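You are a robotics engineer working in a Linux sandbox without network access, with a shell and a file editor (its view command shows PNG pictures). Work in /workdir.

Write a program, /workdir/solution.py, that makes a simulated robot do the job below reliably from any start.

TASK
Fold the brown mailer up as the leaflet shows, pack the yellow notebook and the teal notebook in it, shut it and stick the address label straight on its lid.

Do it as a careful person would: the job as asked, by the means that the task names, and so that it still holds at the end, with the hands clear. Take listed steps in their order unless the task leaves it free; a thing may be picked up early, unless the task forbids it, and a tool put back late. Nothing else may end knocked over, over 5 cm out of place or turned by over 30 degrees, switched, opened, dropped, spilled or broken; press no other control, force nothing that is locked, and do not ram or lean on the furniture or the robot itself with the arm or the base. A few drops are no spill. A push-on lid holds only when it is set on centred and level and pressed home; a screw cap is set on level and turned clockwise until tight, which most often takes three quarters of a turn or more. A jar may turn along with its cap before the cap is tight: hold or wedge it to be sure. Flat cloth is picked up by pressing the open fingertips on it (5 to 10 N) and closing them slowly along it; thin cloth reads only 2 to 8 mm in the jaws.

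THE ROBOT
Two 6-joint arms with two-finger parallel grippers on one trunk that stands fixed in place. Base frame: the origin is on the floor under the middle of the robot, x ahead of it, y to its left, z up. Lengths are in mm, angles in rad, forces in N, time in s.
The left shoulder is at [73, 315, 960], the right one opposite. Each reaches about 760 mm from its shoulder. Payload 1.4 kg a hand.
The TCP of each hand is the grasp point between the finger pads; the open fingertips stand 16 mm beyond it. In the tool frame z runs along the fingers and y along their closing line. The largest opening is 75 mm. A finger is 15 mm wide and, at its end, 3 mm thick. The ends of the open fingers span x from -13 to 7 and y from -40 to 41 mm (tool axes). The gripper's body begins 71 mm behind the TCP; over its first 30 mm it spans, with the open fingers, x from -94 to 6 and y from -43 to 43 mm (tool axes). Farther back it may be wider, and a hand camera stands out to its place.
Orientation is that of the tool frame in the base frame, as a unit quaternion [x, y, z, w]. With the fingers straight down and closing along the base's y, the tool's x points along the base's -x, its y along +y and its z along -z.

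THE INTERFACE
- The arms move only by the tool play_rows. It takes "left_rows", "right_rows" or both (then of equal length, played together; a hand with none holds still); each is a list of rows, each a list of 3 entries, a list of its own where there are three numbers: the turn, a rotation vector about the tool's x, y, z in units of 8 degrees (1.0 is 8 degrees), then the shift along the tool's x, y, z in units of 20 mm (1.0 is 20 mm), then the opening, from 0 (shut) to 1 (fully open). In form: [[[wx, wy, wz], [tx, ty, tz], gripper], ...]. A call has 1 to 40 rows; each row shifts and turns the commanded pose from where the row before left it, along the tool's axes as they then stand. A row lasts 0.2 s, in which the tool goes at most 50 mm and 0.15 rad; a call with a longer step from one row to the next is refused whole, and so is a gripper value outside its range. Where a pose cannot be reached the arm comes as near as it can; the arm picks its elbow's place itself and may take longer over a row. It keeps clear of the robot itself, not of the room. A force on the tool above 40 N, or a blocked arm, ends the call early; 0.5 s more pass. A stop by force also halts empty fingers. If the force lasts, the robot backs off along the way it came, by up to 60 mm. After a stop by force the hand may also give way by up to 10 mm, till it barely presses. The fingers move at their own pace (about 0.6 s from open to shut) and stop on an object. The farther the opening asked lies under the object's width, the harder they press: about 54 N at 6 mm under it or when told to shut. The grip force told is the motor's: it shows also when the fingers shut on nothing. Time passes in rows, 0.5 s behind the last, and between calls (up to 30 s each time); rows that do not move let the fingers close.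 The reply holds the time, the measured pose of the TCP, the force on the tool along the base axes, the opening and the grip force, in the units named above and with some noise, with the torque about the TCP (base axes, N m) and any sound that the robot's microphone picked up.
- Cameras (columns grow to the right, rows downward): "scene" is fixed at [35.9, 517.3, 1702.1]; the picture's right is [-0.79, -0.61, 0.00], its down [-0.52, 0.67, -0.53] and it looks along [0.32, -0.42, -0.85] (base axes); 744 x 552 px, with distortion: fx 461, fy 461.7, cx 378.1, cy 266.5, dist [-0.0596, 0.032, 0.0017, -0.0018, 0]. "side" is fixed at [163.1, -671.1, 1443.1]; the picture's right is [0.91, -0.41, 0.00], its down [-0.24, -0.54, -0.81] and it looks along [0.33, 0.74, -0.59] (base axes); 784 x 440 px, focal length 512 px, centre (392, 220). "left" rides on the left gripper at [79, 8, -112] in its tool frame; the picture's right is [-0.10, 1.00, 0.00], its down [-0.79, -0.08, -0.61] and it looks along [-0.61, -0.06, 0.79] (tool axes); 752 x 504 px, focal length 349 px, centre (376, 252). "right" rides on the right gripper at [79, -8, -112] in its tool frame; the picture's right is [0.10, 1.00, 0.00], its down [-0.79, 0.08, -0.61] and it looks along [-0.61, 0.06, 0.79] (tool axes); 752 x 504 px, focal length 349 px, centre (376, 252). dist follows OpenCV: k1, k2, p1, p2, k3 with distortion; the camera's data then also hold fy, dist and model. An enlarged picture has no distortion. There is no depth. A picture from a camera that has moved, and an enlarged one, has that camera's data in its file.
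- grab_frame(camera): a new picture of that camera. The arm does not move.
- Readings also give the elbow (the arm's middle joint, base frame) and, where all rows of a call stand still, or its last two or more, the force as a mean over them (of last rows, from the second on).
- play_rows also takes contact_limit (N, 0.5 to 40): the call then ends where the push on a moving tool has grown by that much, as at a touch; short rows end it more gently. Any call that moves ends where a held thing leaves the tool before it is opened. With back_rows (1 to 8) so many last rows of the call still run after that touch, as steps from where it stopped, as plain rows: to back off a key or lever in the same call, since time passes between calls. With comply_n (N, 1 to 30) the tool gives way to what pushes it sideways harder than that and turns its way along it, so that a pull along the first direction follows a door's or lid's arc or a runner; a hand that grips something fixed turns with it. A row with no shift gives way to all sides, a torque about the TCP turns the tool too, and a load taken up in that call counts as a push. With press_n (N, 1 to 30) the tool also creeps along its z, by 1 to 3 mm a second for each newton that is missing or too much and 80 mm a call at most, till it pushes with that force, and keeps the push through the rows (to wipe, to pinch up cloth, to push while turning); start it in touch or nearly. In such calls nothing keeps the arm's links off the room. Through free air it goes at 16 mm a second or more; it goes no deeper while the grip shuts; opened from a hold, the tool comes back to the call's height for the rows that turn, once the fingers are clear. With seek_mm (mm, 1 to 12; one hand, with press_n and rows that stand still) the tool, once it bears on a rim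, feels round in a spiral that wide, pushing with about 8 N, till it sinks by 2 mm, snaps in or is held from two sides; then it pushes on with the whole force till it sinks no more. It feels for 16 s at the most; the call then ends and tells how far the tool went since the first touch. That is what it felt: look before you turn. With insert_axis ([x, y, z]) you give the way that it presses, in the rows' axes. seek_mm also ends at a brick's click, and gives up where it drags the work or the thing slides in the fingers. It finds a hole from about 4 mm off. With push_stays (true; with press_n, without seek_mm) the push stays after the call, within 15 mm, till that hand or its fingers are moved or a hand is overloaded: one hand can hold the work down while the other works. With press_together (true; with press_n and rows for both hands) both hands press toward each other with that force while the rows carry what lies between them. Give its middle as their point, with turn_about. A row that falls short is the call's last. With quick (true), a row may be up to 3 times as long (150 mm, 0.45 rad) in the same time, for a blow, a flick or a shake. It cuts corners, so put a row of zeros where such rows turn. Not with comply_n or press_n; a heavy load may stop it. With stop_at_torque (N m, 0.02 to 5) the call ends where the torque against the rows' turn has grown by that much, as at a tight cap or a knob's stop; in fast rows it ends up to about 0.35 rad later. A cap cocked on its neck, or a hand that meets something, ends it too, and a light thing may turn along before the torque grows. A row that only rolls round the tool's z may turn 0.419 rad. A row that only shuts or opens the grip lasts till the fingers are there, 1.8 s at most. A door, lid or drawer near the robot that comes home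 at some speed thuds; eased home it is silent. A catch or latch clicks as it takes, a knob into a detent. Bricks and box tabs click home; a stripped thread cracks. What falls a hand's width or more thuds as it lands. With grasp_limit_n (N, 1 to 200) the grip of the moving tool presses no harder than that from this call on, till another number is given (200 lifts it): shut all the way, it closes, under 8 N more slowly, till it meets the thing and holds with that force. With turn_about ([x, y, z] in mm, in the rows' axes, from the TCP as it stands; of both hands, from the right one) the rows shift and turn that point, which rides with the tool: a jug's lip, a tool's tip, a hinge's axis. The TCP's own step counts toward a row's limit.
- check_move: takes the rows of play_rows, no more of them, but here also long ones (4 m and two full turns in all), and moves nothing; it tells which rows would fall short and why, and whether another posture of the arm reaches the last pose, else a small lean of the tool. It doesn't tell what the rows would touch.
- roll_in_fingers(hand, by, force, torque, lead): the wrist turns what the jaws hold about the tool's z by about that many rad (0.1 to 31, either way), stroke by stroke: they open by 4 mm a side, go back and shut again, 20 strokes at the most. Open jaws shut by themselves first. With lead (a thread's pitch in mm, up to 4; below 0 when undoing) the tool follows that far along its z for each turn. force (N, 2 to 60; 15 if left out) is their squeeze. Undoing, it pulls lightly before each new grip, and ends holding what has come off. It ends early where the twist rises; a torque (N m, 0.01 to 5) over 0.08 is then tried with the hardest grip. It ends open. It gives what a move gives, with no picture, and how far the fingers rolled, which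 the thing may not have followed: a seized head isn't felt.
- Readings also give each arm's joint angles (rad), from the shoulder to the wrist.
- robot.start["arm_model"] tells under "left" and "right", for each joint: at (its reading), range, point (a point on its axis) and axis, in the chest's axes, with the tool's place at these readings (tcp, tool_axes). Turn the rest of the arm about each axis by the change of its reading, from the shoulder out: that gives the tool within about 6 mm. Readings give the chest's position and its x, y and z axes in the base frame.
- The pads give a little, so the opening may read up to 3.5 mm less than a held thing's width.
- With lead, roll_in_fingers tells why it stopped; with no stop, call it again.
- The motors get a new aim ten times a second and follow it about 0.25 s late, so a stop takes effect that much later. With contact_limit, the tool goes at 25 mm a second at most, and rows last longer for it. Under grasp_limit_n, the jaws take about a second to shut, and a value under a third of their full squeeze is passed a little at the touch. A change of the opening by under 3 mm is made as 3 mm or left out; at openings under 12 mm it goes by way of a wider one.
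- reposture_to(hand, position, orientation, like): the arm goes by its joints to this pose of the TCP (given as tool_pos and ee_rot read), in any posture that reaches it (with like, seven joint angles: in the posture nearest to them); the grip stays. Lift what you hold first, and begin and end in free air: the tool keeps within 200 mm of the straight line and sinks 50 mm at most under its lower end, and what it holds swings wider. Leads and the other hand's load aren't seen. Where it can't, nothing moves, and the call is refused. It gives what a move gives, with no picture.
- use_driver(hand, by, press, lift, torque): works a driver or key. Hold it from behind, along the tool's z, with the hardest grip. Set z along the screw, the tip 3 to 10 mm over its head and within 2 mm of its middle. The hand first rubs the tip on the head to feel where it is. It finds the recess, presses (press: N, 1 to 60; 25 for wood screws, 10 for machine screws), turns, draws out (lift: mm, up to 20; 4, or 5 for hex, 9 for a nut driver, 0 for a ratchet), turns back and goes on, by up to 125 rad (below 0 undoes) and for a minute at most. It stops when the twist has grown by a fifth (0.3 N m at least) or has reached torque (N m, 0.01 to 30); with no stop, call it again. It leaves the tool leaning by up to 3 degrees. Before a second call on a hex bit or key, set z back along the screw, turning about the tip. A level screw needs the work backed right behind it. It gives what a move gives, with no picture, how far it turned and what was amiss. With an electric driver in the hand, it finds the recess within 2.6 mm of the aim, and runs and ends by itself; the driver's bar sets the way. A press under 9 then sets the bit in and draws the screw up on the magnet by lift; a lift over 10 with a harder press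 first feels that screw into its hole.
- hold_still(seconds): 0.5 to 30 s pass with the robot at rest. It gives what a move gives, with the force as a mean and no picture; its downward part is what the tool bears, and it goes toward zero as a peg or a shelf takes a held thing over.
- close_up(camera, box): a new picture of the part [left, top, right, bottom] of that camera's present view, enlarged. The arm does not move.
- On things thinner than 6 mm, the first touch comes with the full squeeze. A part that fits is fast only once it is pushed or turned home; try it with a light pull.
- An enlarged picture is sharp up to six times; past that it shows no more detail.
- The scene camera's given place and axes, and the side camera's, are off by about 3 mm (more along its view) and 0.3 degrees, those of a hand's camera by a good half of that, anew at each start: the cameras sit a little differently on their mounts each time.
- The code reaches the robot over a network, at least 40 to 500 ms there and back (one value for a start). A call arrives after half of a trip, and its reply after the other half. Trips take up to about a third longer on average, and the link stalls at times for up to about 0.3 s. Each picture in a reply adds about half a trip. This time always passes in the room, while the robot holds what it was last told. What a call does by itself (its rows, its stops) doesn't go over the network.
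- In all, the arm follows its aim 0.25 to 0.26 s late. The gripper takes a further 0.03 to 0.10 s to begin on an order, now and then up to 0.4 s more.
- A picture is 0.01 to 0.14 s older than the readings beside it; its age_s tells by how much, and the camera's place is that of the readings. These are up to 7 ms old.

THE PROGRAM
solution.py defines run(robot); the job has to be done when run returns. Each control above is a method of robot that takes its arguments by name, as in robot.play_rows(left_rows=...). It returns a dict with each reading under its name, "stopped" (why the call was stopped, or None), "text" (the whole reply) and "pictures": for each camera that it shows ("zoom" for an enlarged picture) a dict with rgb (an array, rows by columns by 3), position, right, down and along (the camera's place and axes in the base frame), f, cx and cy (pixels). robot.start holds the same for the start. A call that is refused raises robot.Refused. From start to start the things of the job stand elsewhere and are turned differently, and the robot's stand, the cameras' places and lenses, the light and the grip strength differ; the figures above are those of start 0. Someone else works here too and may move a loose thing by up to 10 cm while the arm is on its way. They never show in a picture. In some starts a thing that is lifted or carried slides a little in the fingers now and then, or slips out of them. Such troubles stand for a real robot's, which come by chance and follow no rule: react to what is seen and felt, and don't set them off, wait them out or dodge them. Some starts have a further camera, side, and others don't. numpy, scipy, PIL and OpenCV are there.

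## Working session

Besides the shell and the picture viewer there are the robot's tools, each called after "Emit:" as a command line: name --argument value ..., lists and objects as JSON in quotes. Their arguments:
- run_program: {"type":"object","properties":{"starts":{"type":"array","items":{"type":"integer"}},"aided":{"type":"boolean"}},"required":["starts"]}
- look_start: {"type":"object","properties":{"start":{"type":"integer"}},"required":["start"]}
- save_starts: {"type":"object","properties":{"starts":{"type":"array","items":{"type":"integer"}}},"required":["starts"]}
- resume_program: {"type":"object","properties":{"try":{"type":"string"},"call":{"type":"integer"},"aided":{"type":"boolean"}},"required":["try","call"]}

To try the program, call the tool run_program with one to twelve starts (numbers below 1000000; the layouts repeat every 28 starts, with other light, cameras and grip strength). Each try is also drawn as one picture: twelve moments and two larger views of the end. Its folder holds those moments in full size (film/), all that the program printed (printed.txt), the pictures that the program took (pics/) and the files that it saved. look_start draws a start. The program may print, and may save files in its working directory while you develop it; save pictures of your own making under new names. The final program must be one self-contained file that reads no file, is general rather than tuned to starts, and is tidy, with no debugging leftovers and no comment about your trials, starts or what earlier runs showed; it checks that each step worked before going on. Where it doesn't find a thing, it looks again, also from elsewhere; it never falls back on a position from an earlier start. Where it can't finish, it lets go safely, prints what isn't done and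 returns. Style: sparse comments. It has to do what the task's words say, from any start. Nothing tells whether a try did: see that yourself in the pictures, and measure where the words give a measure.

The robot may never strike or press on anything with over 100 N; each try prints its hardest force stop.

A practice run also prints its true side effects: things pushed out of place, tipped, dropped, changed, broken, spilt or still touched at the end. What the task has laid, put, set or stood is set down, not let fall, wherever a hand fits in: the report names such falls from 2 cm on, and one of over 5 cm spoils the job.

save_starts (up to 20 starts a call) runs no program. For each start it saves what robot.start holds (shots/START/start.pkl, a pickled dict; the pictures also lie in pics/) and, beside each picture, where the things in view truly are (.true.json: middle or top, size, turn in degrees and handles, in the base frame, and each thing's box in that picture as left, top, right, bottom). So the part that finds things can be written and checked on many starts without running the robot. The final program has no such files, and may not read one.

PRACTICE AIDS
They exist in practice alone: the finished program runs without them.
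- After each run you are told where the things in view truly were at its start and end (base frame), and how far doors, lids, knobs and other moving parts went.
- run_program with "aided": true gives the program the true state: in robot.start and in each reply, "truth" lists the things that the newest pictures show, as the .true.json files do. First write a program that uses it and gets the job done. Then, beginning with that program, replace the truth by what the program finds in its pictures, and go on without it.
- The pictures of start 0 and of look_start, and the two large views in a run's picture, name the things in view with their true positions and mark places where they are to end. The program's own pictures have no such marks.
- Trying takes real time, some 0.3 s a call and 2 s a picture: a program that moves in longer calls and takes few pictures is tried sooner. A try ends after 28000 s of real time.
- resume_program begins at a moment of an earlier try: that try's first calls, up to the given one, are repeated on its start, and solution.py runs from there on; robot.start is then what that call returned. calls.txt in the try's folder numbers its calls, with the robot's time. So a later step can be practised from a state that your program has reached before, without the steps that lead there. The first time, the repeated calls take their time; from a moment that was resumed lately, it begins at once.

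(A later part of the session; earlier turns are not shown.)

```bash
cd /workdir; cat job.py
```

```text
class Job(Folder):
    """Packs, shuts and labels the folded mailer, and leads through all steps."""
    # The front fingertip's y and height, the hand's lean and its opening, as a notebook is let down along that finger.
    RUNGS = ((8, 54.5, 40, 14), (3.5, 53, 36, 30), (-15.5, 35.5, 24, 50), (-22, 23, 22, 58), (-26, 7, 20, 62), (-39, 7, 11, 62), (-39, 75, 11, 62))

    def __init__(self, robot):
        super().__init__(robot)
        self.packed, self.labelled, self.source = [], False, None

    def face(self, *stations, shun=()):
        self.settle((0, -90, stations), shun=shun)

    def pack(self, colour):
        """Stands a notebook in the mailer and lowers it along the front finger."""
        rig, floor = self.rig, 1.5 + 8 * len(self.packed)
        side = 1 if self.holder[1, 3] > 0 else -1
        hand, arm = HANDS[side < 0], rig[HANDS[side < 0]]
        grip = lambda slant: at(tool(0, slant, 180), [0, 0, 23])
        leaning = lambda slant, y, rise: station(self.frame(side), pose(rot(X * np.radians(40)), [0, y, floor + 3 + rise]) @ up(47) @ grip(slant))
        rung = lambda slant, y, z, lean, width: station(self.frame(side), at(rot(X * np.radians(lean)) @ tool(0, slant, 180), [0, y, floor + z], TIP - width / 2 * Y), width / 75)
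        book = lambda: self.holder @ pose(rot(Z * np.pi * (self.holder[0, 0] < 0)), SLOTS[colour]) @ np.diag([1., side, 1, 1])
        taking = lambda slant, rise: station(up(rise) @ book(), grip(slant), 0.45)
        self.face(([hand], leaning(20, 45, 60)), ([hand], rung(20, *self.RUNGS[4])), shun=[rig.bodies(hand, taking(25, 0))[0][:16]])
        self.find_holder()
        self.stock(colour)
        card = self.card('floor')
        make = lambda slant: [(s, card) for s in (taking(slant, 105), taking(slant, 0), leaning(slant, 45, 60))] + [(rung(slant, *r), []) for r in self.RUNGS[2:6]]
        _, (slant,) = rig.either(make, [20], [25], [hand])
        self.stock()
        rig.travel(hand, *taking(slant, 50)[:2])
        rig.go(hand, taking(slant, 0), rest=2)
        rig.jaws(hand, 0, grasp_limit_n=40)
        self.note('gripped ' + self.told(colour), hand)  #DEV
        self.stock(colour)
        self.source = taking(slant, 0)[0]
        arm.load = [(BOOK, inv(self.source) @ self.holder @ pose(None, SLOTS[colour]))]
        self.check_grip(hand)
        rig.go(hand, taking(slant, 30)[0], taking(slant, 105)[0], step=15)
        self.check_grip(hand)
        rig.travel(hand, leaning(slant, 45, 60)[0], 0)
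        self.note('above ' + self.told(colour), hand)  #DEV
        self.check_grip(hand)
        rig.go(hand, leaning(slant, 50, 6), leaning(slant, 56, 0), rest=2)
        arm.load = []
        for r in self.RUNGS:
            rig.go(hand, rung(slant, *r), step=8, grasp_limit_n=200)
            self.note(f'rung {r[0]} ' + self.told(colour), hand)  #DEV
        self.waiting.remove(colour)
        marks = patch(colour, 1, np.linspace(-40, 40, 7), np.linspace(-5, 30, 5), floor + 8.5)
        seen = likeness([self.eyes.regard(hand, self.B, marks)], marks, self.B)
        print('packed', colour, seen)  #DEV
        if seen < 0.4:
            raise Stuck(f'the {colour} notebook does not show in the mailer')
        self.packed.append(colour)

    def check_grip(self, hand):
        if not 3.5 < self.rig[hand].width < 12:
            raise Stuck('the notebook is not in the fingers')

    def clasp(self, side, name, point, heading, opening, back=0, **angles):
        """The station with a panel between the jaws; heading is the fingers' direction in the flat blank."""
        P = panel_poses(np.eye(4), {**self.seen_from(side), **angles})[name]
        way = rot(Z * np.radians(heading))
        return station(self.frame(side), P @ at(aim(way @ X, way @ Y), np.array([*point, 0]) - back * way @ X), opening)

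    def pin(self, side, stations):
        """The hand from the other side presses on the notebooks."""
        hand = HANDS[side > 0]
        self.face(*[([hand], s) for s in stations()], ([other(hand)], self.press(side, 'lid')))
        self.rig.park(hand)
        card = self.card('floor', back=self.angles['back'])
        self.hold_down(other(hand), side, 'lid', [(self.rig.bodies(hand, s), card) for s in stations()])

    def twist(self, hand, name, way, most):
        """Takes a flap of the lid between the jaws and turns it in."""
        rig, start = self.rig, self.angles[name]
        rig.travel(hand, way(start, 0.6, 45)[0], 0.6)
        self.expect(**{name: (0, 0.54 * most, 80)})
        rig.go(hand, way(start, 0.6), rest=2)
        rig.jaws(hand, 0, grasp_limit_n=45)
        self.note('gripped', hand)  #DEV
        rig.go(hand, *[way(angle, 0) for angle in np.linspace(start, most, 9)], rest=12)
        self.note('twisted', hand)  #DEV
        rig.go(hand, *[way(angle, 0) for angle in np.linspace(most, 0.57 * most, 4)])
        rig.jaws(hand, 0.35, grasp_limit_n=200)
        rig.go(hand, way(0.57 * most, 0.35, 45))

    def nip(self, side, name, crease, outward, heading, leans, length, gap, force, outcome):
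        """Wipes a half-folded flap on toward the lid and squeezes it to a gap there, so that it springs back less."""
        rig, hand, turn = self.rig, HANDS[side > 0], rot(Z * np.radians(heading))
        P = panel_poses(np.eye(4), self.angles)['lid']

        def way(ahead, high, push=0, behind=2.0, lean=leans[-1]):
            R = rot(X * np.radians(max(0, lean - self.angles['lid']))) @ P[:3, :3] @ aim(turn @ X, turn @ Y)
            T = at(R, apply(P, np.r_[crease, ahead] + (high + 3) * outward), TIP - (ahead + behind) / 2 * Y * np.sign(R[1, 1]))
            return station(self.frame(side), T, (ahead + behind) / 75, -push * force * np.round(P[:3, :3] @ outward))

        def arc(angle, push, behind):
            _, high, ahead = length * radial(angle)[0] - 10 * radial(max(angle, leans[0] + 7))[0]
            return way(ahead, high + 2, push, behind, np.interp(angle, [60, 105], leans))

        start = min(self.angles[name], 95)
        T, opening, _ = arc(start, 0, 14)
        self.approach(hand, pose(None, 22 * self.frame(side)[:3, :3] @ P[:3, :3] @ outward) @ T, opening)
        self.expect(**{name: (30, outcome, 125)}, lid=tuple(self.angles['lid'] + np.array([-10, 0, 12])))
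        for part in (np.linspace(start, 105, 7), (118, 130, 142)):
            pushes = [min(1, (angle - start) / 15, 1.05 * radial(angle)[0][2] + (angle < 90)) for angle in part]
            rig.go(hand, *[arc(angle, push, np.interp(angle, [90, 105, 120], [14, 7, 2])) for angle, push in zip(part, pushes)], step=5, turn=0.08)
            self.note('arc', hand)  #DEV
        rig.go(hand, way(19, 4 - length, 0.45), way(19, -length, 0.2), step=4, rest=1)
        self.note('wiped', hand)  #DEV
        rig.go(hand, way(gap, -length, 0.1), step=2, grasp_limit_n=35)
        rig.wait(9)
        self.note('nipped', hand)  #DEV
        rig.go(hand, way(length + 9, -length + 4, 0, 4), step=4, grasp_limit_n=200)
        rig.go(hand, way(length + 9, 25, 0, 8))

    def fold_wing(self, side):
        hand, name = HANDS[side > 0], 'wing' + 'LR'[side > 0]
        way = lambda angle, *rest: self.clasp(side, 'wingR', (110, 192), 226, *rest, wingR=angle)
        self.pin(side, lambda: [way(112, 0), way(0, 0.6, 45)])
        if self.angles[name] < 45:
            self.twist(hand, name, way, 112)
            self.look([hand])
        if self.angles[name] >= 40:
            self.nip(side, name, (87.3, 182), X, 214, (0, 0), 39, 19, 4.5, 90)
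        self.lift(other(hand), 70)

    def fold_tuck(self):
        way = lambda angle, *rest: self.clasp(1, 'tuck', (25, 255), 232, *rest, tuck=angle, lid=np.interp(angle, [0, 50, 88], [self.angles['lid'], 7, -7]))
        self.pin(1, lambda: [way(88, 0), way(60, 0)])
        self.twist('right', 'tuck', way, 88)
        self.expect(lid=tuple(self.angles['lid'] + np.array([-12, -2, 8])))
        self.lift('left', 70)

    def nip_tuck(self):
        self.face(*[(['right'], self.clasp(1, 'tuck', (10, 255), 232, 0.5, tuck=angle)) for angle in (10, 60)])
        self.rig.park('left')
        self.nip(1, 'tuck', (10, 232), Y, 232, (60, 12), 43, 2, 6, 104)

    def shut_way(self, angle, force=0, rise=0):
        ridge = apply(panel_poses(np.eye(4), {**self.angles, 'lid': angle})['lid'], [5, 232, 0])
        behind, ahead = np.interp(angle, [5, 35, 55, 70], [4, 13, 20, 23]), np.interp(angle, [5, 35, 55, 70, 85], [24, 15, 8, 5, 14])
        low, opening = np.interp(angle, [5, 35, 55, 70, 80, 90], [5, 13, 11, 6.5, 2.5, -1.5]), (behind + ahead) / 75
        R = rot(X * np.radians(np.interp(angle, [5, 25], [10, 0]))) @ tool(180, np.interp(angle, [10, 70], [38, 20]), 0)
        return station(self.B, standing(R, ridge + [0, (behind - ahead) / 2, rise - low], opening), opening, -force * Z)

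    def shut(self):
        """Two fingertips astride the lid's front crease bear down on it, which doesn't push the mailer away."""
        rig, hand, way = self.rig, 'right', self.shut_way
        self.face(*[([hand], way(angle, 4)) for angle in (5, 45, 90)])
        rig.park('left')
        start = self.angles['lid']
        self.approach(hand, *way(start, 0, 30)[:2])
        self.expect(lid=(0, 90, 95))
        rig.go(hand, way(start), way(start, 4), step=8)
        for part in np.array_split(np.linspace(start, 92, 19)[1:], 6):
            rig.go(hand, *[way(angle, np.interp(angle, [25, 50], [4, 3])) for angle in part], step=6, rest=1)
            self.note(f'lid {part[-1]:.0f}', hand)  #DEV
        rig.go(hand, way(92, 6), way(92, 12), rest=5)
        rig.wait(8)
        self.note('pressed', hand)  #DEV
        rig.go(hand, way(92), way(92, 0, 15), way(92, 0, 70), step=6)

    def on_lid(self):
        return self.B @ pose(None, [0, 1.75, 49.5])

    def laying(self, grip, lay, height, back=0.0):
        """The tool pose that holds the label's near end over its place while the far end lies on the lid."""
        slide = 73.5 - np.sqrt(73.5 ** 2 - min(height, 73.5 * np.sin(np.radians(lay + 5))) ** 2)
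        return self.on_lid() @ pose(rot(-X * np.radians(lay)), [0, slide - back - 31, height]) @ grip

    def take_label(self, hand):
        """Takes the label by its overhang and peels it off; returns the grip on it and the slope at which to lay it."""
        rig, found = self.rig, []
        grip = lambda slant, camera: at(rot(Z * np.radians(slant)) @ aim(Y, camera * X), 0 * Z)
        taking = lambda G, pitch, bend, shift=0 * Z: self.feeder @ pose(None, np.add([0, bend, 73.5], shift)) @ pose(rot(-X * np.radians(pitch))) @ pose(None, (-31 - bend) * Y) @ G
        mate = rig.bodies(other(hand), (rig.home(other(hand)), 1, 0 * Z))
        for camera in (-rig[hand].s, rig[hand].s):
            def make(pitch, slant, lay):
                G = grip(slant, camera)
                poses = [(taking(G, pitch, -31), 0.48), (taking(G, pitch, -31) @ up(-30), 0.48), (taking(G, pitch, -18, [0, -25, 45]), 0)]
                poses += [(self.laying(G, lay, *place), 0) for place in ((6, 0), (75, 0), (10, 30))]
                return [((T, opening, 0 * Z), mate, []) for T, opening in poses]

            found.append((*rig.fit(hand, make, [36, 15 * rig[hand].s, 33], [24, 30, 20]), camera))
            if found[-1][0] > 5:
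                break
        mark, (pitch, slant, lay), camera = max(found, key=lambda option: option[0])
        if mark == -np.inf:
            raise Stuck('there is no room to take the label')
        G = grip(slant, camera)
        rig.park(other(hand))
        rig.travel(hand, taking(G, pitch, -31) @ up(-30), 0.48, rest=3)
        view = self.eyes.shoot(hand)
        for edge in (4, 1.5):
            seen, self.feeder = polish([view], label_marks(edge), self.feeder, (edge / 2, edge / 4), 0.5)
        self.found('label near', self.feeder, [seen])  #DEV
        if seen < 0.15:
            self.feeder[2, 3] = TABLE + 1.5
            raise Stuck('the label is not where it was')
        rig.go(hand, taking(G, pitch, -31), step=8, rest=2)
        rig.go(hand, (taking(G, pitch, -18), 0.1), step=2, grasp_limit_n=25)
        rig.jaws(hand, 0)
        self.note('gripped ' + self.told_label(), hand)  #DEV
        self.source = taking(G, pitch, -18)
        rig.go(hand, *[taking(G, pitch, -18, shift) for shift in ([0, -8, 18], [0, -16, 42], [0, -21, 68])], step=5, rest=1)
        self.note('peeled ' + self.told_label(), hand)  #DEV
        rig[hand].load = [(LABEL, inv(G) @ pose(None, 31 * Y))]
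        return G, lay

    def measure_grip(self, hand, G):
        """The grip on the label as the other hand's camera sees it, against the lid."""
        arm = self.rig[hand]
        load, arm.load, T = arm.load, [], arm.true() @ inv(G) @ pose(None, 31 * Y)
        self.rig.things['label'] = [(LABEL, T)]
        try:
            view = self.eyes.regard(other(hand), T, label_marks(3, 1.5), normal=unit(Z - 0.6 * Y))
        finally:
            arm.load = load
            del self.rig.things['label']
        for edge in (8, 4, 1.5):
            seen, T = polish([view], label_marks(edge, 1.5, 'white'), T, (edge / 2, edge / 4))
        self.found('label held', T, [seen])  #DEV
        if seen < 0.35:
            raise Stuck('the label is not in the fingers')
        return pose(None, 31 * Y) @ inv(T) @ arm.true()

    def label(self):
        rig = self.rig
        hand = HANDS[int(self.feeder[1, 3] < 0)]
        side, helper = -rig[hand].s, other(hand)
        pressing = lambda force: lambda x: station(self.on_lid() @ np.diag([side, 1., 1, 1]), standing(tool(*x[2:]), [*x[:2], 0]), 0, -force * Z)
        self.face(([helper], pressing(6)([-5, 18, 0, 25, 300])), ([hand], (self.laying(at(aim(Y, side * X), 0 * Z), 40, 6), 0, 0 * Z)))
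        self.find_feeder()
        G, lay = self.take_label(hand)
        rig.travel(hand, self.laying(G, lay, 73.5 * np.sin(np.radians(lay + 5)) + 22), 0, rest=3, pace=0.6)
        self.note('above ' + self.told_label(), hand)  #DEV
        G = self.measure_grip(hand, G)
        way = lambda height, back=0, opening=0: (self.laying(G, lay, height, back), opening, 0 * Z)
        mates = [(rig.bodies(hand, s), []) for s in (way(5), way(70), way(12, 0, 0.25), way(12, 35, 0.25))]
        self.hold(helper, pressing(7), [-62, 15, 0, 30, 300], [12, 27, 60, 20, 70], mates)
        self.expect(lid=(20, 90, 95))
        rig[hand].load = []
        for height in (55, 35, 20, 5):
            rig.go(hand, way(height), step=5, rest=1)
            self.note(f'down {height} ' + self.told_label(), hand)  #DEV
        self.lift(helper, 12)
        self.hold(helper, pressing(6), [-5, 20, 0, 28, 300], [10, 10, 60, 18, 70], mates[:1] + mates[2:])
        rig.go(hand, way(9, 0, 0.2), rest=3, grasp_limit_n=200)
        rig.go(hand, way(9, 35, 0.2), step=3, rest=1)
        self.note('let go ' + self.told_label(), hand, helper)  #DEV
        self.lift(helper, 30)
        rig.park(hand)
        self.smooth_label(helper, side)

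    def smooth_label(self, hand, side):
        """Dabs the label down row by row, since wiping would drag the mailer along, and checks where it is."""
        rig, lid = self.rig, self.on_lid()
        way = lambda lean, y, rise=0, force=0: station(lid @ np.diag([side, 1., 1, 1]), standing(tool(90, lean, 270), [0, y, rise], 0.45), 0.45, -force * Z)
        _, (lean,) = rig.either(lambda lean: [(way(lean, y, 0, 6), []) for y in (36, -36)], [15], [25], [hand])
        rig.travel(hand, *way(lean, 36, 20)[:2])
        rig.go(hand, *[way(lean, y, *moment) for y in np.linspace(36, -36, 8) for moment in ((6, 0), (0, 0), (0, 7), (0, 7), (0, 0), (6, 0))], step=8)
        self.note('dabbed ' + self.told_label(), hand)  #DEV
        self.lift(hand)
        self.look([hand])
        T = self.on_lid()
        view = self.eyes.regard(hand, T, label_marks(3, 1.5))
        for edge in (10, 5, 1.5):
            seen, T = polish([view], label_marks(edge, 1.5, 'white'), T, (edge / 2, edge / 4))
        off = inv(self.on_lid()) @ T
        self.found('label stuck', T, [seen, *off[:2, 3], np.degrees(yaw_of(off))])  #DEV
        self.labelled = seen > 0.5
        if self.labelled and (np.hypot(*off[:2, 3]) > 12 or abs(yaw_of(off)) > 0.14):
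            print('Not done well: the label is off the middle of the lid, or askew.')

    def let_go(self):
        """After a mishap: puts back what a hand holds, opens the fingers and lifts both hands."""
        rig = self.rig
        for hand, arm in rig.arms.items():
            with contextlib.suppress(Stuck):
                if arm.load and (arm.width > 3.5 or arm.load[0][0] is LABEL):
                    if np.linalg.norm((arm.true() - self.source)[:3, 3]) > 20:
                        rig.travel(hand, up(105) @ self.source)
                    rig.go(hand, self.source, step=8)
            arm.load, arm.tip = [], TIP
            with contextlib.suppress(Stuck):
                rig.go(hand, (arm.true(), min(1, max(arm.grip, arm.width / 75 + 0.2)), 0 * Z), rest=2, grasp_limit_n=200)
                if arm.true()[2, 3] < TABLE + 210:
                    self.lift(hand, 70)
        if self.holder is not None:
            self.stock()

    def step(self, what, done, move, *numbers):
        """Makes a move, looks at what came of it, and makes it again until it has worked."""
        for attempt in range(5):
            if done():
                return
            self.wary = not attempt
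            self.begin(what, attempt)  #DEV
            try:
                move(*numbers)
            except Stuck as trouble:
                print(f'Trying again to {what}: {trouble}.')
                self.let_go()
            with contextlib.suppress(Stuck):
                self.rig.clear()
            if self.rig.floor == TABLE:
                self.look()
        if not done():
            raise Stuck(f'could not {what}')

    def steps(self):
        past = lambda name, angle: lambda: self.angles[name] > angle or self.angles['lid'] > 60
        yield 'find the things', lambda: self.rig.floor == TABLE, self.survey
        yield 'lift the front wall', past('front', 12), self.pry_front
        yield 'fold the back wall', past('back', 76), self.fold_back
        yield 'fold the front wall', past('front', 76), self.fold_front
        for side in (1, -1):
            yield 'fold a side wall', lambda: 'LR'[side > 0] in self.locked, self.fold_side, side
        for colour in SLOTS:
            yield f'pack the {colour} notebook', lambda: colour not in self.waiting, self.pack, colour
        for side in (-1, 1):
            yield 'fold a wing of the lid', past('wing' + 'LR'[side > 0], 85), self.fold_wing, side
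        yield 'bend the tuck flap', past('tuck', 35), self.fold_tuck
        yield 'fold the tuck flap', past('tuck', 97), self.nip_tuck
        yield 'shut the lid', lambda: self.angles['lid'] > 85, self.shut
        yield 'stick the label on', lambda: self.labelled, self.label
        yield 'shut the lid', lambda: self.angles['lid'] > 85, self.shut


def run(robot):
    job = Job(robot)
    try:
        for step in job.steps():
            job.step(*step)
    except (Stuck, robot.Refused) as trouble:
        print(f'Not done, nor what comes after it: {trouble}.')
        job.let_go()
    with contextlib.suppress(Stuck):
        job.rig.clear()
```

```bash
cd /workdir; cat dev.py off.py dryall.sh dsum.sh n.sh
```

```text
import pickle, time, io, base64, zlib, traceback
_out=[]
def print(*a): _out.append(' '.join(str(x) for x in a))
class Log:
    def __init__(s,robot):
        s.r=robot; s.start=robot.start; s.Refused=robot.Refused; s.n=0; s.truth={}; s.fresh=set(); s.log=[('start',{},s.strip(robot.start))]
    def strip(s,r):
        s.fresh={t['name'] for t in r.get('truth',[])}
        for t in r.get('truth',[]): s.truth[t['name']]=t
        d={k:v for k,v in r.items() if k!='pictures'}
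        d['pictures']={c:{k:v for k,v in p.items() if k!='rgb'} for c,p in r.get('pictures',{}).items()}
        return d
    def __getattr__(s,n):
        f=getattr(s.r,n)
        def g(**k):
            r=f(**k); s.n+=1
            for l in r.get('text','').split('\n'):
                if 'out of reach' in l or 'sound' in l or 'stopped' in l or 'heard' in l or 'click' in l: print(f'  [{s.n}]',l[:12],'..',l[-110:])
            s.log.append((n,k,s.strip(r))); return r
        return g
def freeze(obj):
    class P(pickle.Pickler):
        def persistent_id(s,o):
            if isinstance(o,Log): return 'robot'
            if isinstance(o,type) and globals().get(o.__name__) is o and o is not Rot: return 'c'+o.__name__
            if isinstance(o,np.ndarray) and o.size>150000: return 'big'
    b=io.BytesIO(); P(b,4).dump(obj); return zlib.compress(b.getvalue())
def thaw(data,robot):
    class U(pickle.Unpickler):
        def persistent_load(s,p): return robot if p=='robot' else None if p=='big' else globals()[p[1:]]
    return U(io.BytesIO(zlib.decompress(data))).load()
SHORT={'front wall':'front','back wall':'back','lid':'lid','tuck flap':'tuck'}
for _s,_t in (('right','R'),('left','L')):
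    SHORT.update({_s+' '+a:b+_t for a,b in (('front ear','fear'),('back ear','bear'),('outer wall','outer'),('wall top','top'),('inner wall','inner'),('lid wing','wing'))})
def true_state(truth,fresh=None):
    m=truth['brown mailer']; A={}; P=[[0,0,0]]; Q=[m['centre']]
    for k,t in truth.items():
        if k[13:] in SHORT: A[SHORT[k[13:]]]=t['now']
    for k,t in truth.items():
        n=SHORT.get(k[13:])
        if n and PANELS[n][0]=='floor' and (fresh is None or k in fresh): P.append(PANELS[n][1]); Q.append(t['pivot'])
    P,Q=np.array(P,float),np.array(Q,float); y0=np.radians(m['yaw'])
    x,_=solve(lambda x:(apply(flat_pose(*x),P)-Q)[:,:2].ravel(),[*m['centre'][:2],y0],[.1,.1,.001],(np.r_[m['centre'][:2],y0],[9,9,.015]),scale=1)
    return flat_pose(*x),A
def felt(a):
    links=a.links(a.q); tip=apply(links[-1]@a.tool,TIP)
    J=np.array([np.cross(T[:3,:3]@ax,tip-apply(T,p))/1000 for T,ax,p in zip(links,a.axes,a.points)])
    tau=a.STIFF*(a.ik(a.cmd)[0]-a.q-a.DRAG*a.way); w=1/(a.STIFF*a.DRAG)
    return np.linalg.lstsq(J*w[:,None],tau*w,rcond=None)[0]
KEYS=['x','y','yaw']+NAMES[1:]
def diff(a,b,lim=1.9): return ' '.join(f'{k}{d:+.1f}' for k,d in zip(KEYS,a-b) if abs(d)>(lim if k not in KEYS[:3] else .9))
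class Dev(Job):
    G=np.eye(4); HELP=True
    def state(s):
        r=s.rig.robot; B,A=true_state(r.truth,r.fresh); return s.G@B,A
    def note(s,tag,*hands):
        r=s.rig.robot; rep=s.rig.reply; t=f"{tag} #{r.n}"
        if 'brown mailer' in r.truth and s.B is not None:
            B,A=s.state(); m=r.truth['brown mailer']
            t+=f" B=({B[0,3]:.1f},{B[1,3]:.1f},{np.degrees(yaw_of(B)):.1f}"+(f" z{m['centre'][2]:.0f} t{m['tilt']}" if m['tilt'] or m['centre'][2]>762 else '')+") "
            old=s.__dict__.setdefault('said',{})
            t+=' '.join(f'{k}={v:.0f}' for k,v in A.items() if abs(v-old.get(k,0))>.9); old.update({k:v for k,v in A.items() if abs(v-old.get(k,0))>.9})
        for h in hands:
            a=s.rig[h]; R=s.B[:3,:3]
            e=(apply(a.true(),TIP)-apply(a.goal,TIP))@R if a.goal is not None else None
            t+=f" |{h[0]} e={e} F={felt(a)@R} w={a.width:.0f}"
        print(t)
    def begin(s,what,attempt): print(f"== {what} {attempt} #{s.rig.robot.n} t={s.rig.reply['t']:.0f} real={time.time()-T0:.0f} cpu={time.process_time():.0f}")
    def looked(s,q,fit,views,sure):
        r=s.rig.robot; t=f"look q={q:.2f} n={fit.sought.sum():.0f} {''.join(v.camera[:2] for v in views)}{'' if sure else ' unsure'}"
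        LOOKS.append(dict(n=r.n,shots=[v.shot for v in views],mean=fit.mean,sigma=fit.sigma,loose=dict(s.loose),locked=list(s.locked),state=fit.state.copy(),B=s.B,angles=dict(s.angles),q=q))
        if 'brown mailer' not in r.truth: return print(t,fit.state[:3],{k:round(fit.state[KEYS.index(k)]) for k in s.loose})
        B,A=s.state(); fresh={SHORT.get(k[13:]) for k in r.fresh}
        true=np.r_[B[:2,3],fit.state[2]+np.degrees(wrap(yaw_of(B)-np.radians(fit.state[2]))),[A[n] if n in fresh and fit.sigma[KEYS.index(n)]>.5 else fit.state[KEYS.index(n)] for n in NAMES[1:]]]
        LOOKS[-1]['true']=true; d=np.abs(fit.state-true); t+=' err: '+diff(fit.state,true)
        if s.HELP and 'brown mailer' in r.fresh and q>.6 and (d[:3].max()>6 or d[3:].max()>12): fit.state[:]=true; t+=' OVERRIDE'
        s.note(t)
    def glanced(s,t): print(f'glance {t.found.sum():.0f}/{t.sought.sum():.0f}',diff(t.state,t.mean))
    def found(s,what,T,seen):
        r=s.rig.robot; t=f'found {what} #{r.n} {T[:3,3]} {np.degrees(yaw_of(T)):.1f} {np.round(np.array(seen,float),2).tolist()}'
        if 'label' in what and 'address label' in r.truth:
            l=r.truth['address label']; c=apply(s.G,l['centre']); p=T[:3,3]+(73.5*Z if what in('label','label near') else 0)
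            t+=f" err {p-c} {np.degrees(wrap(yaw_of(T)-yaw_of(s.G)-np.radians(l['yaw']))):.1f}"
        if 'holder' in what:
            for c in s.waiting:
                if c+' notebook' in r.truth: t+=f" {c} {(apply(T,SLOTS[c])-apply(s.G,r.truth[c+' notebook']['centre']))@T[:3,:3]}"
        print(t)
    def told(s,name):
        t=s.rig.robot.truth.get(name+' notebook'); return f"{apply(inv(s.B)@s.G,t['centre'])} tilt{t['tilt']}" if t else ''
    def told_label(s):
        t=s.rig.robot.truth.get('address label')
        if not t or 'brown mailer' not in s.rig.robot.truth: return ''
        B=inv(s.G)@s.state()[0]; return f"L{apply(inv(B),t['centre'])} yaw{np.degrees(wrap(np.radians(t['yaw'])-yaw_of(B))):.0f} tilt{t['tilt']}"
    def find_holder(s,views=()):
        r=s.rig.robot
        if len(views) and 'brown mailer' in r.truth: s.G=s.B@inv(true_state(r.truth)[0]); print('G',(s.B-true_state(r.truth)[0])[:2,3],np.degrees(yaw_of(s.G)).round(2))
        Job.find_holder(s,views)
_shoot=Eyes.shoot
def shoot(eyes,camera,*a,**k):
    v=_shoot(eyes,camera,*a,**k); r=eyes.robot; v.shot=len(SHOTS)
    SHOTS.append(dict(n=r.n,camera=camera,T=v.T,gain=v.gain,hidden=np.packbits(v.hidden>0),q={h:(eyes.rig[h].q,eyes.rig[h].width,eyes.rig[h].errors) for h in HANDS},truth=dict(r.truth),fresh=r.fresh))
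    return v
SHOTS=[]; LOOKS=[]; Eyes.shoot=shoot; T0=time.time(); UNTIL=None
def keep(robot,job):
    pickle.dump(robot.log,open('log.pkl','wb')); open('shots.pkl','wb').write(zlib.compress(pickle.dumps((SHOTS,job and job.G,LOOKS)))); open('notes.txt','w').write('\n'.join(_out)+'\n')
def run(robot):
    robot=Log(robot); job=None
    try:
        if STATE:
            job,robot.n,robot.truth=thaw(base64.b64decode(STATE),robot); job.rig.take(robot.start); robot.strip(robot.start)
        else: job=Dev(robot)
        for k,step in enumerate(job.steps()):
            if step[1](): continue
            if UNTIL and k>UNTIL: break
            job.step(*step)
            if not k: print('rim',job.rig.rim,'depth',job.depth,job.rig.depth)
            job.rig.take(robot.hold_still(seconds=.5))
            open(f'ck_{k}_{robot.n}.pkl','wb').write(freeze((job,robot.n,robot.truth)))
        job.rig.clear(); job.begin('END',0); job.note(job.told_label()+job.told('teal')+job.told('yellow'))
    except Stuck as e: print('STUCK',e)
    except Exception: print(traceback.format_exc()[-1200:])
    finally: keep(robot,job)
"""off.py layouts [last step] : dry run with true places; env F = slice of frames to draw, V = views, Q = quiet"""
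import sys,os,pickle,glob,json,mk,builtins,ut
from draw import *
exec(mk.source('st.py',None)); print=builtins.print
Arm.bent=lambda a:a.goal if a.goal is not None else a.true()
class Fake:
    Refused=Exception
    def __init__(s,start): s.start=start; s.r=dict(start,stopped=None,text=''); s.r.pop('truth',None); s.T={}; s.n=0; s.truth={}
    def play_rows(s,**k):
        r=s.r=dict(s.r); s.n+=1
        for h in HANDS:
            T=s.T.setdefault(h,Chain(h).fk(np.delete(r[h+'_joint angles'],2)))
            for w,t,g in k.get(h+'_rows',[]):
                if np.linalg.norm(t)*20>50.01 or np.linalg.norm(w)*np.radians(8)>.1501: print('  !! ROW TOO LONG',h)
                if not 0<=g<=1: print('  !! BAD OPENING',g)
                T=T@pose(rot(np.radians(8)*np.array(w)),20*np.array(t)); r[h+'_gripper_width']=75*g
            s.T[h]=T; r[h+'_joint angles']=np.insert(PL[h][0] if h in PL else Chain(h).ik(T)[0],2,0)
        r['heard']='click'; r['t']+=.7+.2*len(k.get('left_rows') or k.get('right_rows')); return r
    def hold_still(s,seconds): s.r['t']+=seconds; return s.r
JOB=[]; PL={}; CM={}; WORST={}; BAD={}; FILM=[]
_drive=Rig.drive
def drive(rig,plans,*a,**k):
    for h in HANDS: PL.setdefault(h,(rig[h].q,rig[h].grip))
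    n=len(next(iter(plans.values())))
    for i in range((n-1)%2,n,2):
        for h in plans: PL[h]=plans[h][i][:2]
        S={h:rig.body(h,*PL[h]) for h in HANDS}
        for h in plans: CM[h]=rig[h].command(plans[h][i][0],plans[h][i][2],0)
        C={h:hand_solids(rig[h],CM.get(h,rig[h].cmd),PL[h][1],whole=True) for h in HANDS}
        v={'hands':(gap(S['left'],S['right'],9),5),'cmd hands':(gap(C['left'],C['right'],9),3),'cmd stand':(min(gap(C[h][:17],STAND,9) for h in plans),3),'cmd margin':(min(100*rig[h].margin(CM[h]) for h in plans),1)}
        for h in plans:
            v.update({f'{h} {n}':(gap(S[h][:17],p,9),2) for n,p in rig.things.items() if n!='mailer'})
            v.update({h+' table':(lowest(S[h])-760,-.9),h+' slack':(100*rig[h].slack(rig[h].true(PL[h][0]+rig[h].sag(PL[h][0]))),2)})
        for n,(x,lim) in v.items():
            if x<lim:
                if x<WORST.get(n,99): BAD[n]=(S,rig.things.get('mailer',[]))
                WORST[n]=round(float(min(x,WORST.get(n,99))),1)
    return _drive(rig,plans,*a,**k)
Rig.drive=drive
def note(s,tag,*h):
    if WORST: print('   ',tag,'!!',WORST); WORST.clear()
    if tag!='end': FILM.append((tag,{h:s.rig.body(h) for h in HANDS},s.rig.things['mailer']+s.rig.things['holder']+s.rig.things['feeder'],s.B))
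def shot(tag,S,M,B,view): return draw([(S['left'][:17]+S['left'][20:],(200,120,90)),(S['right'][:17]+S['right'][20:],(110,190,110)),(M,(110,160,215))],B,view,title=tag)
def why(rig,hand,station,mate,card):
    a=rig[hand]; T=inv(a.stand(a.errors))@station[0]; q=a.ik(T)[0]-a.errors[:6]; m=np.minimum(q-a.LO,a.HI-q)
    real,told=rig.bodies(hand,station)
    v={f'j{m.argmin()+1}':100*m.min(),'reach':100*(q[2]-.55) if a.ik(T)[1]<0 else -31-a.ik(T)[1]}
    v.update({n:gap(real[:17]+real[20:],p) for n,p in rig.things.items() if n!='mailer'})
    v.update(mate=gap(real[:17]+real[20:],mate[0]),cmdmate=gap(told[:19],mate[1][:19]),cmdstand=gap(told[:17],STAND),self=gap(told[:13],told[17:20]),table=lowest(real[8:17])-755,
        twist=200*(.42-np.linalg.norm(rotvec(real[8][1][:3,:3].T@told[8][1][:3,:3]))))
    if station[2][2]<-3: v['rim']=apply(station[0],TIP)[0]-rig.rim-6
    for c in card: v['card '+[k for k in CARD if CARD[k] is c[0]][0]]=5+2*gap(real[:17],[c])
    return {k:round(float(x)) for k,x in v.items() if x<9}
_fit=Mover.fit
def fit(rig,hand,make,best,spread):
    mark,x=_fit(rig,hand,make,best,spread)
    w=[why(rig,hand,*m) for m in make(*x)]
    if any(w): print('    why',hand,x,w)
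    return mark,x
_way=Mover.way_to
def way_to(rig,hand,T,opening,margin=14.,n=0):
    t=time.time(); w=_way(rig,hand,T,opening,margin,n)
    if w is None:
        a=rig[hand]; out=[]
        for q in (a.q,a.joints_for(T)):
            p=rig.body(hand,q,opening); m=p[:17]+p[20:]
            v={n:gap(m,x) for n,x in rig.things.items()}; v.update(mate=gap(m,rig.body(other(hand))),own=gap(p[:13],p[17:20]),floor=lowest(m)-rig.floor,depth=rig.depth-corners(m)[:,0].max())
            out.append((np.round(q,2).tolist(),{k:round(x) for k,x in v.items() if x<20}))
        print('    no way',hand,margin,round(time.time()-t),*out); BAD['way']=({hand:rig.body(hand,a.joints_for(T),opening),other(hand):rig.body(other(hand))},sum(rig.things.values(),[]))
    return w
Mover.way_to=way_to
RIMS={}
def places(n):
    t=ut.truth(n); a,b=(np.array(t[c+' notebook']['centre'][:2]) for c in ('teal','yellow')); l=t['address label']
    return true_state(t)[0],flat_pose(*(a+b)/2,np.arctan2(*(b-a)[::-1])-np.pi/2),flat_pose(*l['centre'][:2],np.radians(l['yaw']))
class Dry(Dev):
    note=note; told=told_label=found=glanced=lambda *a:''
    def begin(s,what,attempt): s.note('end'); print(f"== {what} {attempt} #{s.rig.robot.n} t={s.rig.reply['t']:.0f} cpu={time.process_time()-s.cpu:.0f}")
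    def survey(s):
        rig=s.rig; s.B,s.holder,s.feeder=places(s.layout); s.update(); s.stock(); rig.things['feeder']=[(p,s.feeder) for p in FEEDER]; rig.clear()
        views=[s.eyes.shoot(c) for c in s.eyes.offsets]
        s.depth=max(s.depth,corners(rig.things['mailer'])[:,0].max()+10); rig.floor=TABLE; rig.rim=RIMS.get(s.layout) or table_edge(views)
        rig.depth=max(s.depth+25,s.holder[0,3]+125,s.feeder[0,3]+60); print('rim',rig.rim)
    def find(s,what,marks,T,views=(),normal=Z):
        hand=HANDS[int(T[1,3]<0)]; s.rig.park(other(hand)); v=s.eyes.regard(hand,T,marks,(),normal); share=v.share(apply(T,np.vstack([P for *_,P in marks])))
        if share<.9: print('    share',what,share)
        return T
    def track(s,views,shift,ranges):
        t=s.tracker(views,s.B,shift,ranges); t.spread=np.diag(t.foresee(views[0])[1]); t.count=t.foresee(views[0])[0]; return 1,t
    def looked(s,q,fit,views,sure):
        if fit.count<60: print('    few edges',fit.count)
        views.append(views[0]); fit.spread=np.eye(len(fit.spread))*.01
    def approach(s,*a): s.wary=False; Job.approach(s,*a)
    def check_grip(s,h): pass
    def let_go(s): raise SystemError
def dry(n,last=99):
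    start=ut.start(n); PL.clear(); CM.clear(); FILM.clear(); job=Dry(Fake(start)); job.layout=n; job.cpu=time.process_time(); JOB[:]=[job]
    try:
        for k,step in enumerate(job.steps()):
            if k<=last: job.step(*step)
        job.begin('END',0)
    except (Stuck,SystemError) as e: print('STUCK',e,' '.join(re.findall(r'line \d+, in (\w+)',traceback.format_exc())[2:-3]))
    return job
if __name__=='__main__':
    Mover.fit=fit; Eyes.shoot=lambda e,c,*a:e.preview(c); polish=lambda v,m,T,*a:(1,T); likeness=lambda *a:1
    if os.environ.get('Q'): print=lambda *a:None if str(a[0]) in('fit','packed','resync') else builtins.print(*a,flush=True)
    for n in eval('['+sys.argv[1]+']'):
        print('########',n); job=dry(n,int(sys.argv[2]) if len(sys.argv)>2 else 99)
    V=eval(os.environ.get('V','[(-60,25),(0,0),(-90,89)]'))
    if 'F' in os.environ: sheet([shot(*f,v) for f in eval('FILM['+os.environ['F']+']') for v in V],max(3,len(V)) if len(V)>1 else 4)
    elif BAD: sheet([shot(n,*b,job.B,v) for n,b in list(BAD.items())[:3] for v in V])
cd /workdir
(TB=1 Q=1 python off.py "$1" $3 > /tmp/d0.txt 2>&1 &
TB=1 Q=1 python off.py "$2" $3 > /tmp/d1.txt 2>&1 ; wait)
cat /tmp/d0.txt /tmp/d1.txt | grep -v '^== .* 0 #' | grep -v -- '-> None' | sed -E "s/'(left|right) table': -1\.[0-9],? ?//; s/'(left|right) slack': -?[0-9]\.[0-9],? ?//g" | grep -v '!! {}' | cut -c1-${1:-230}
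# n.sh run start [width]
python3 - /workdir/runs/0$1_start$2/notes.txt ${3:-190} <<'P'
import sys,re
last=None
for l in open(sys.argv[1]):
    l=re.sub(r' t=\d+','',l.rstrip()); m=re.search(r'B=\([^)]*\)',l)
    if m:
        if m[0]==last: l=l.replace(m[0],'')
        last=m[0]
    print(re.sub(r' +',' ',l).replace('[ ','[')[:int(sys.argv[2])])
P
```

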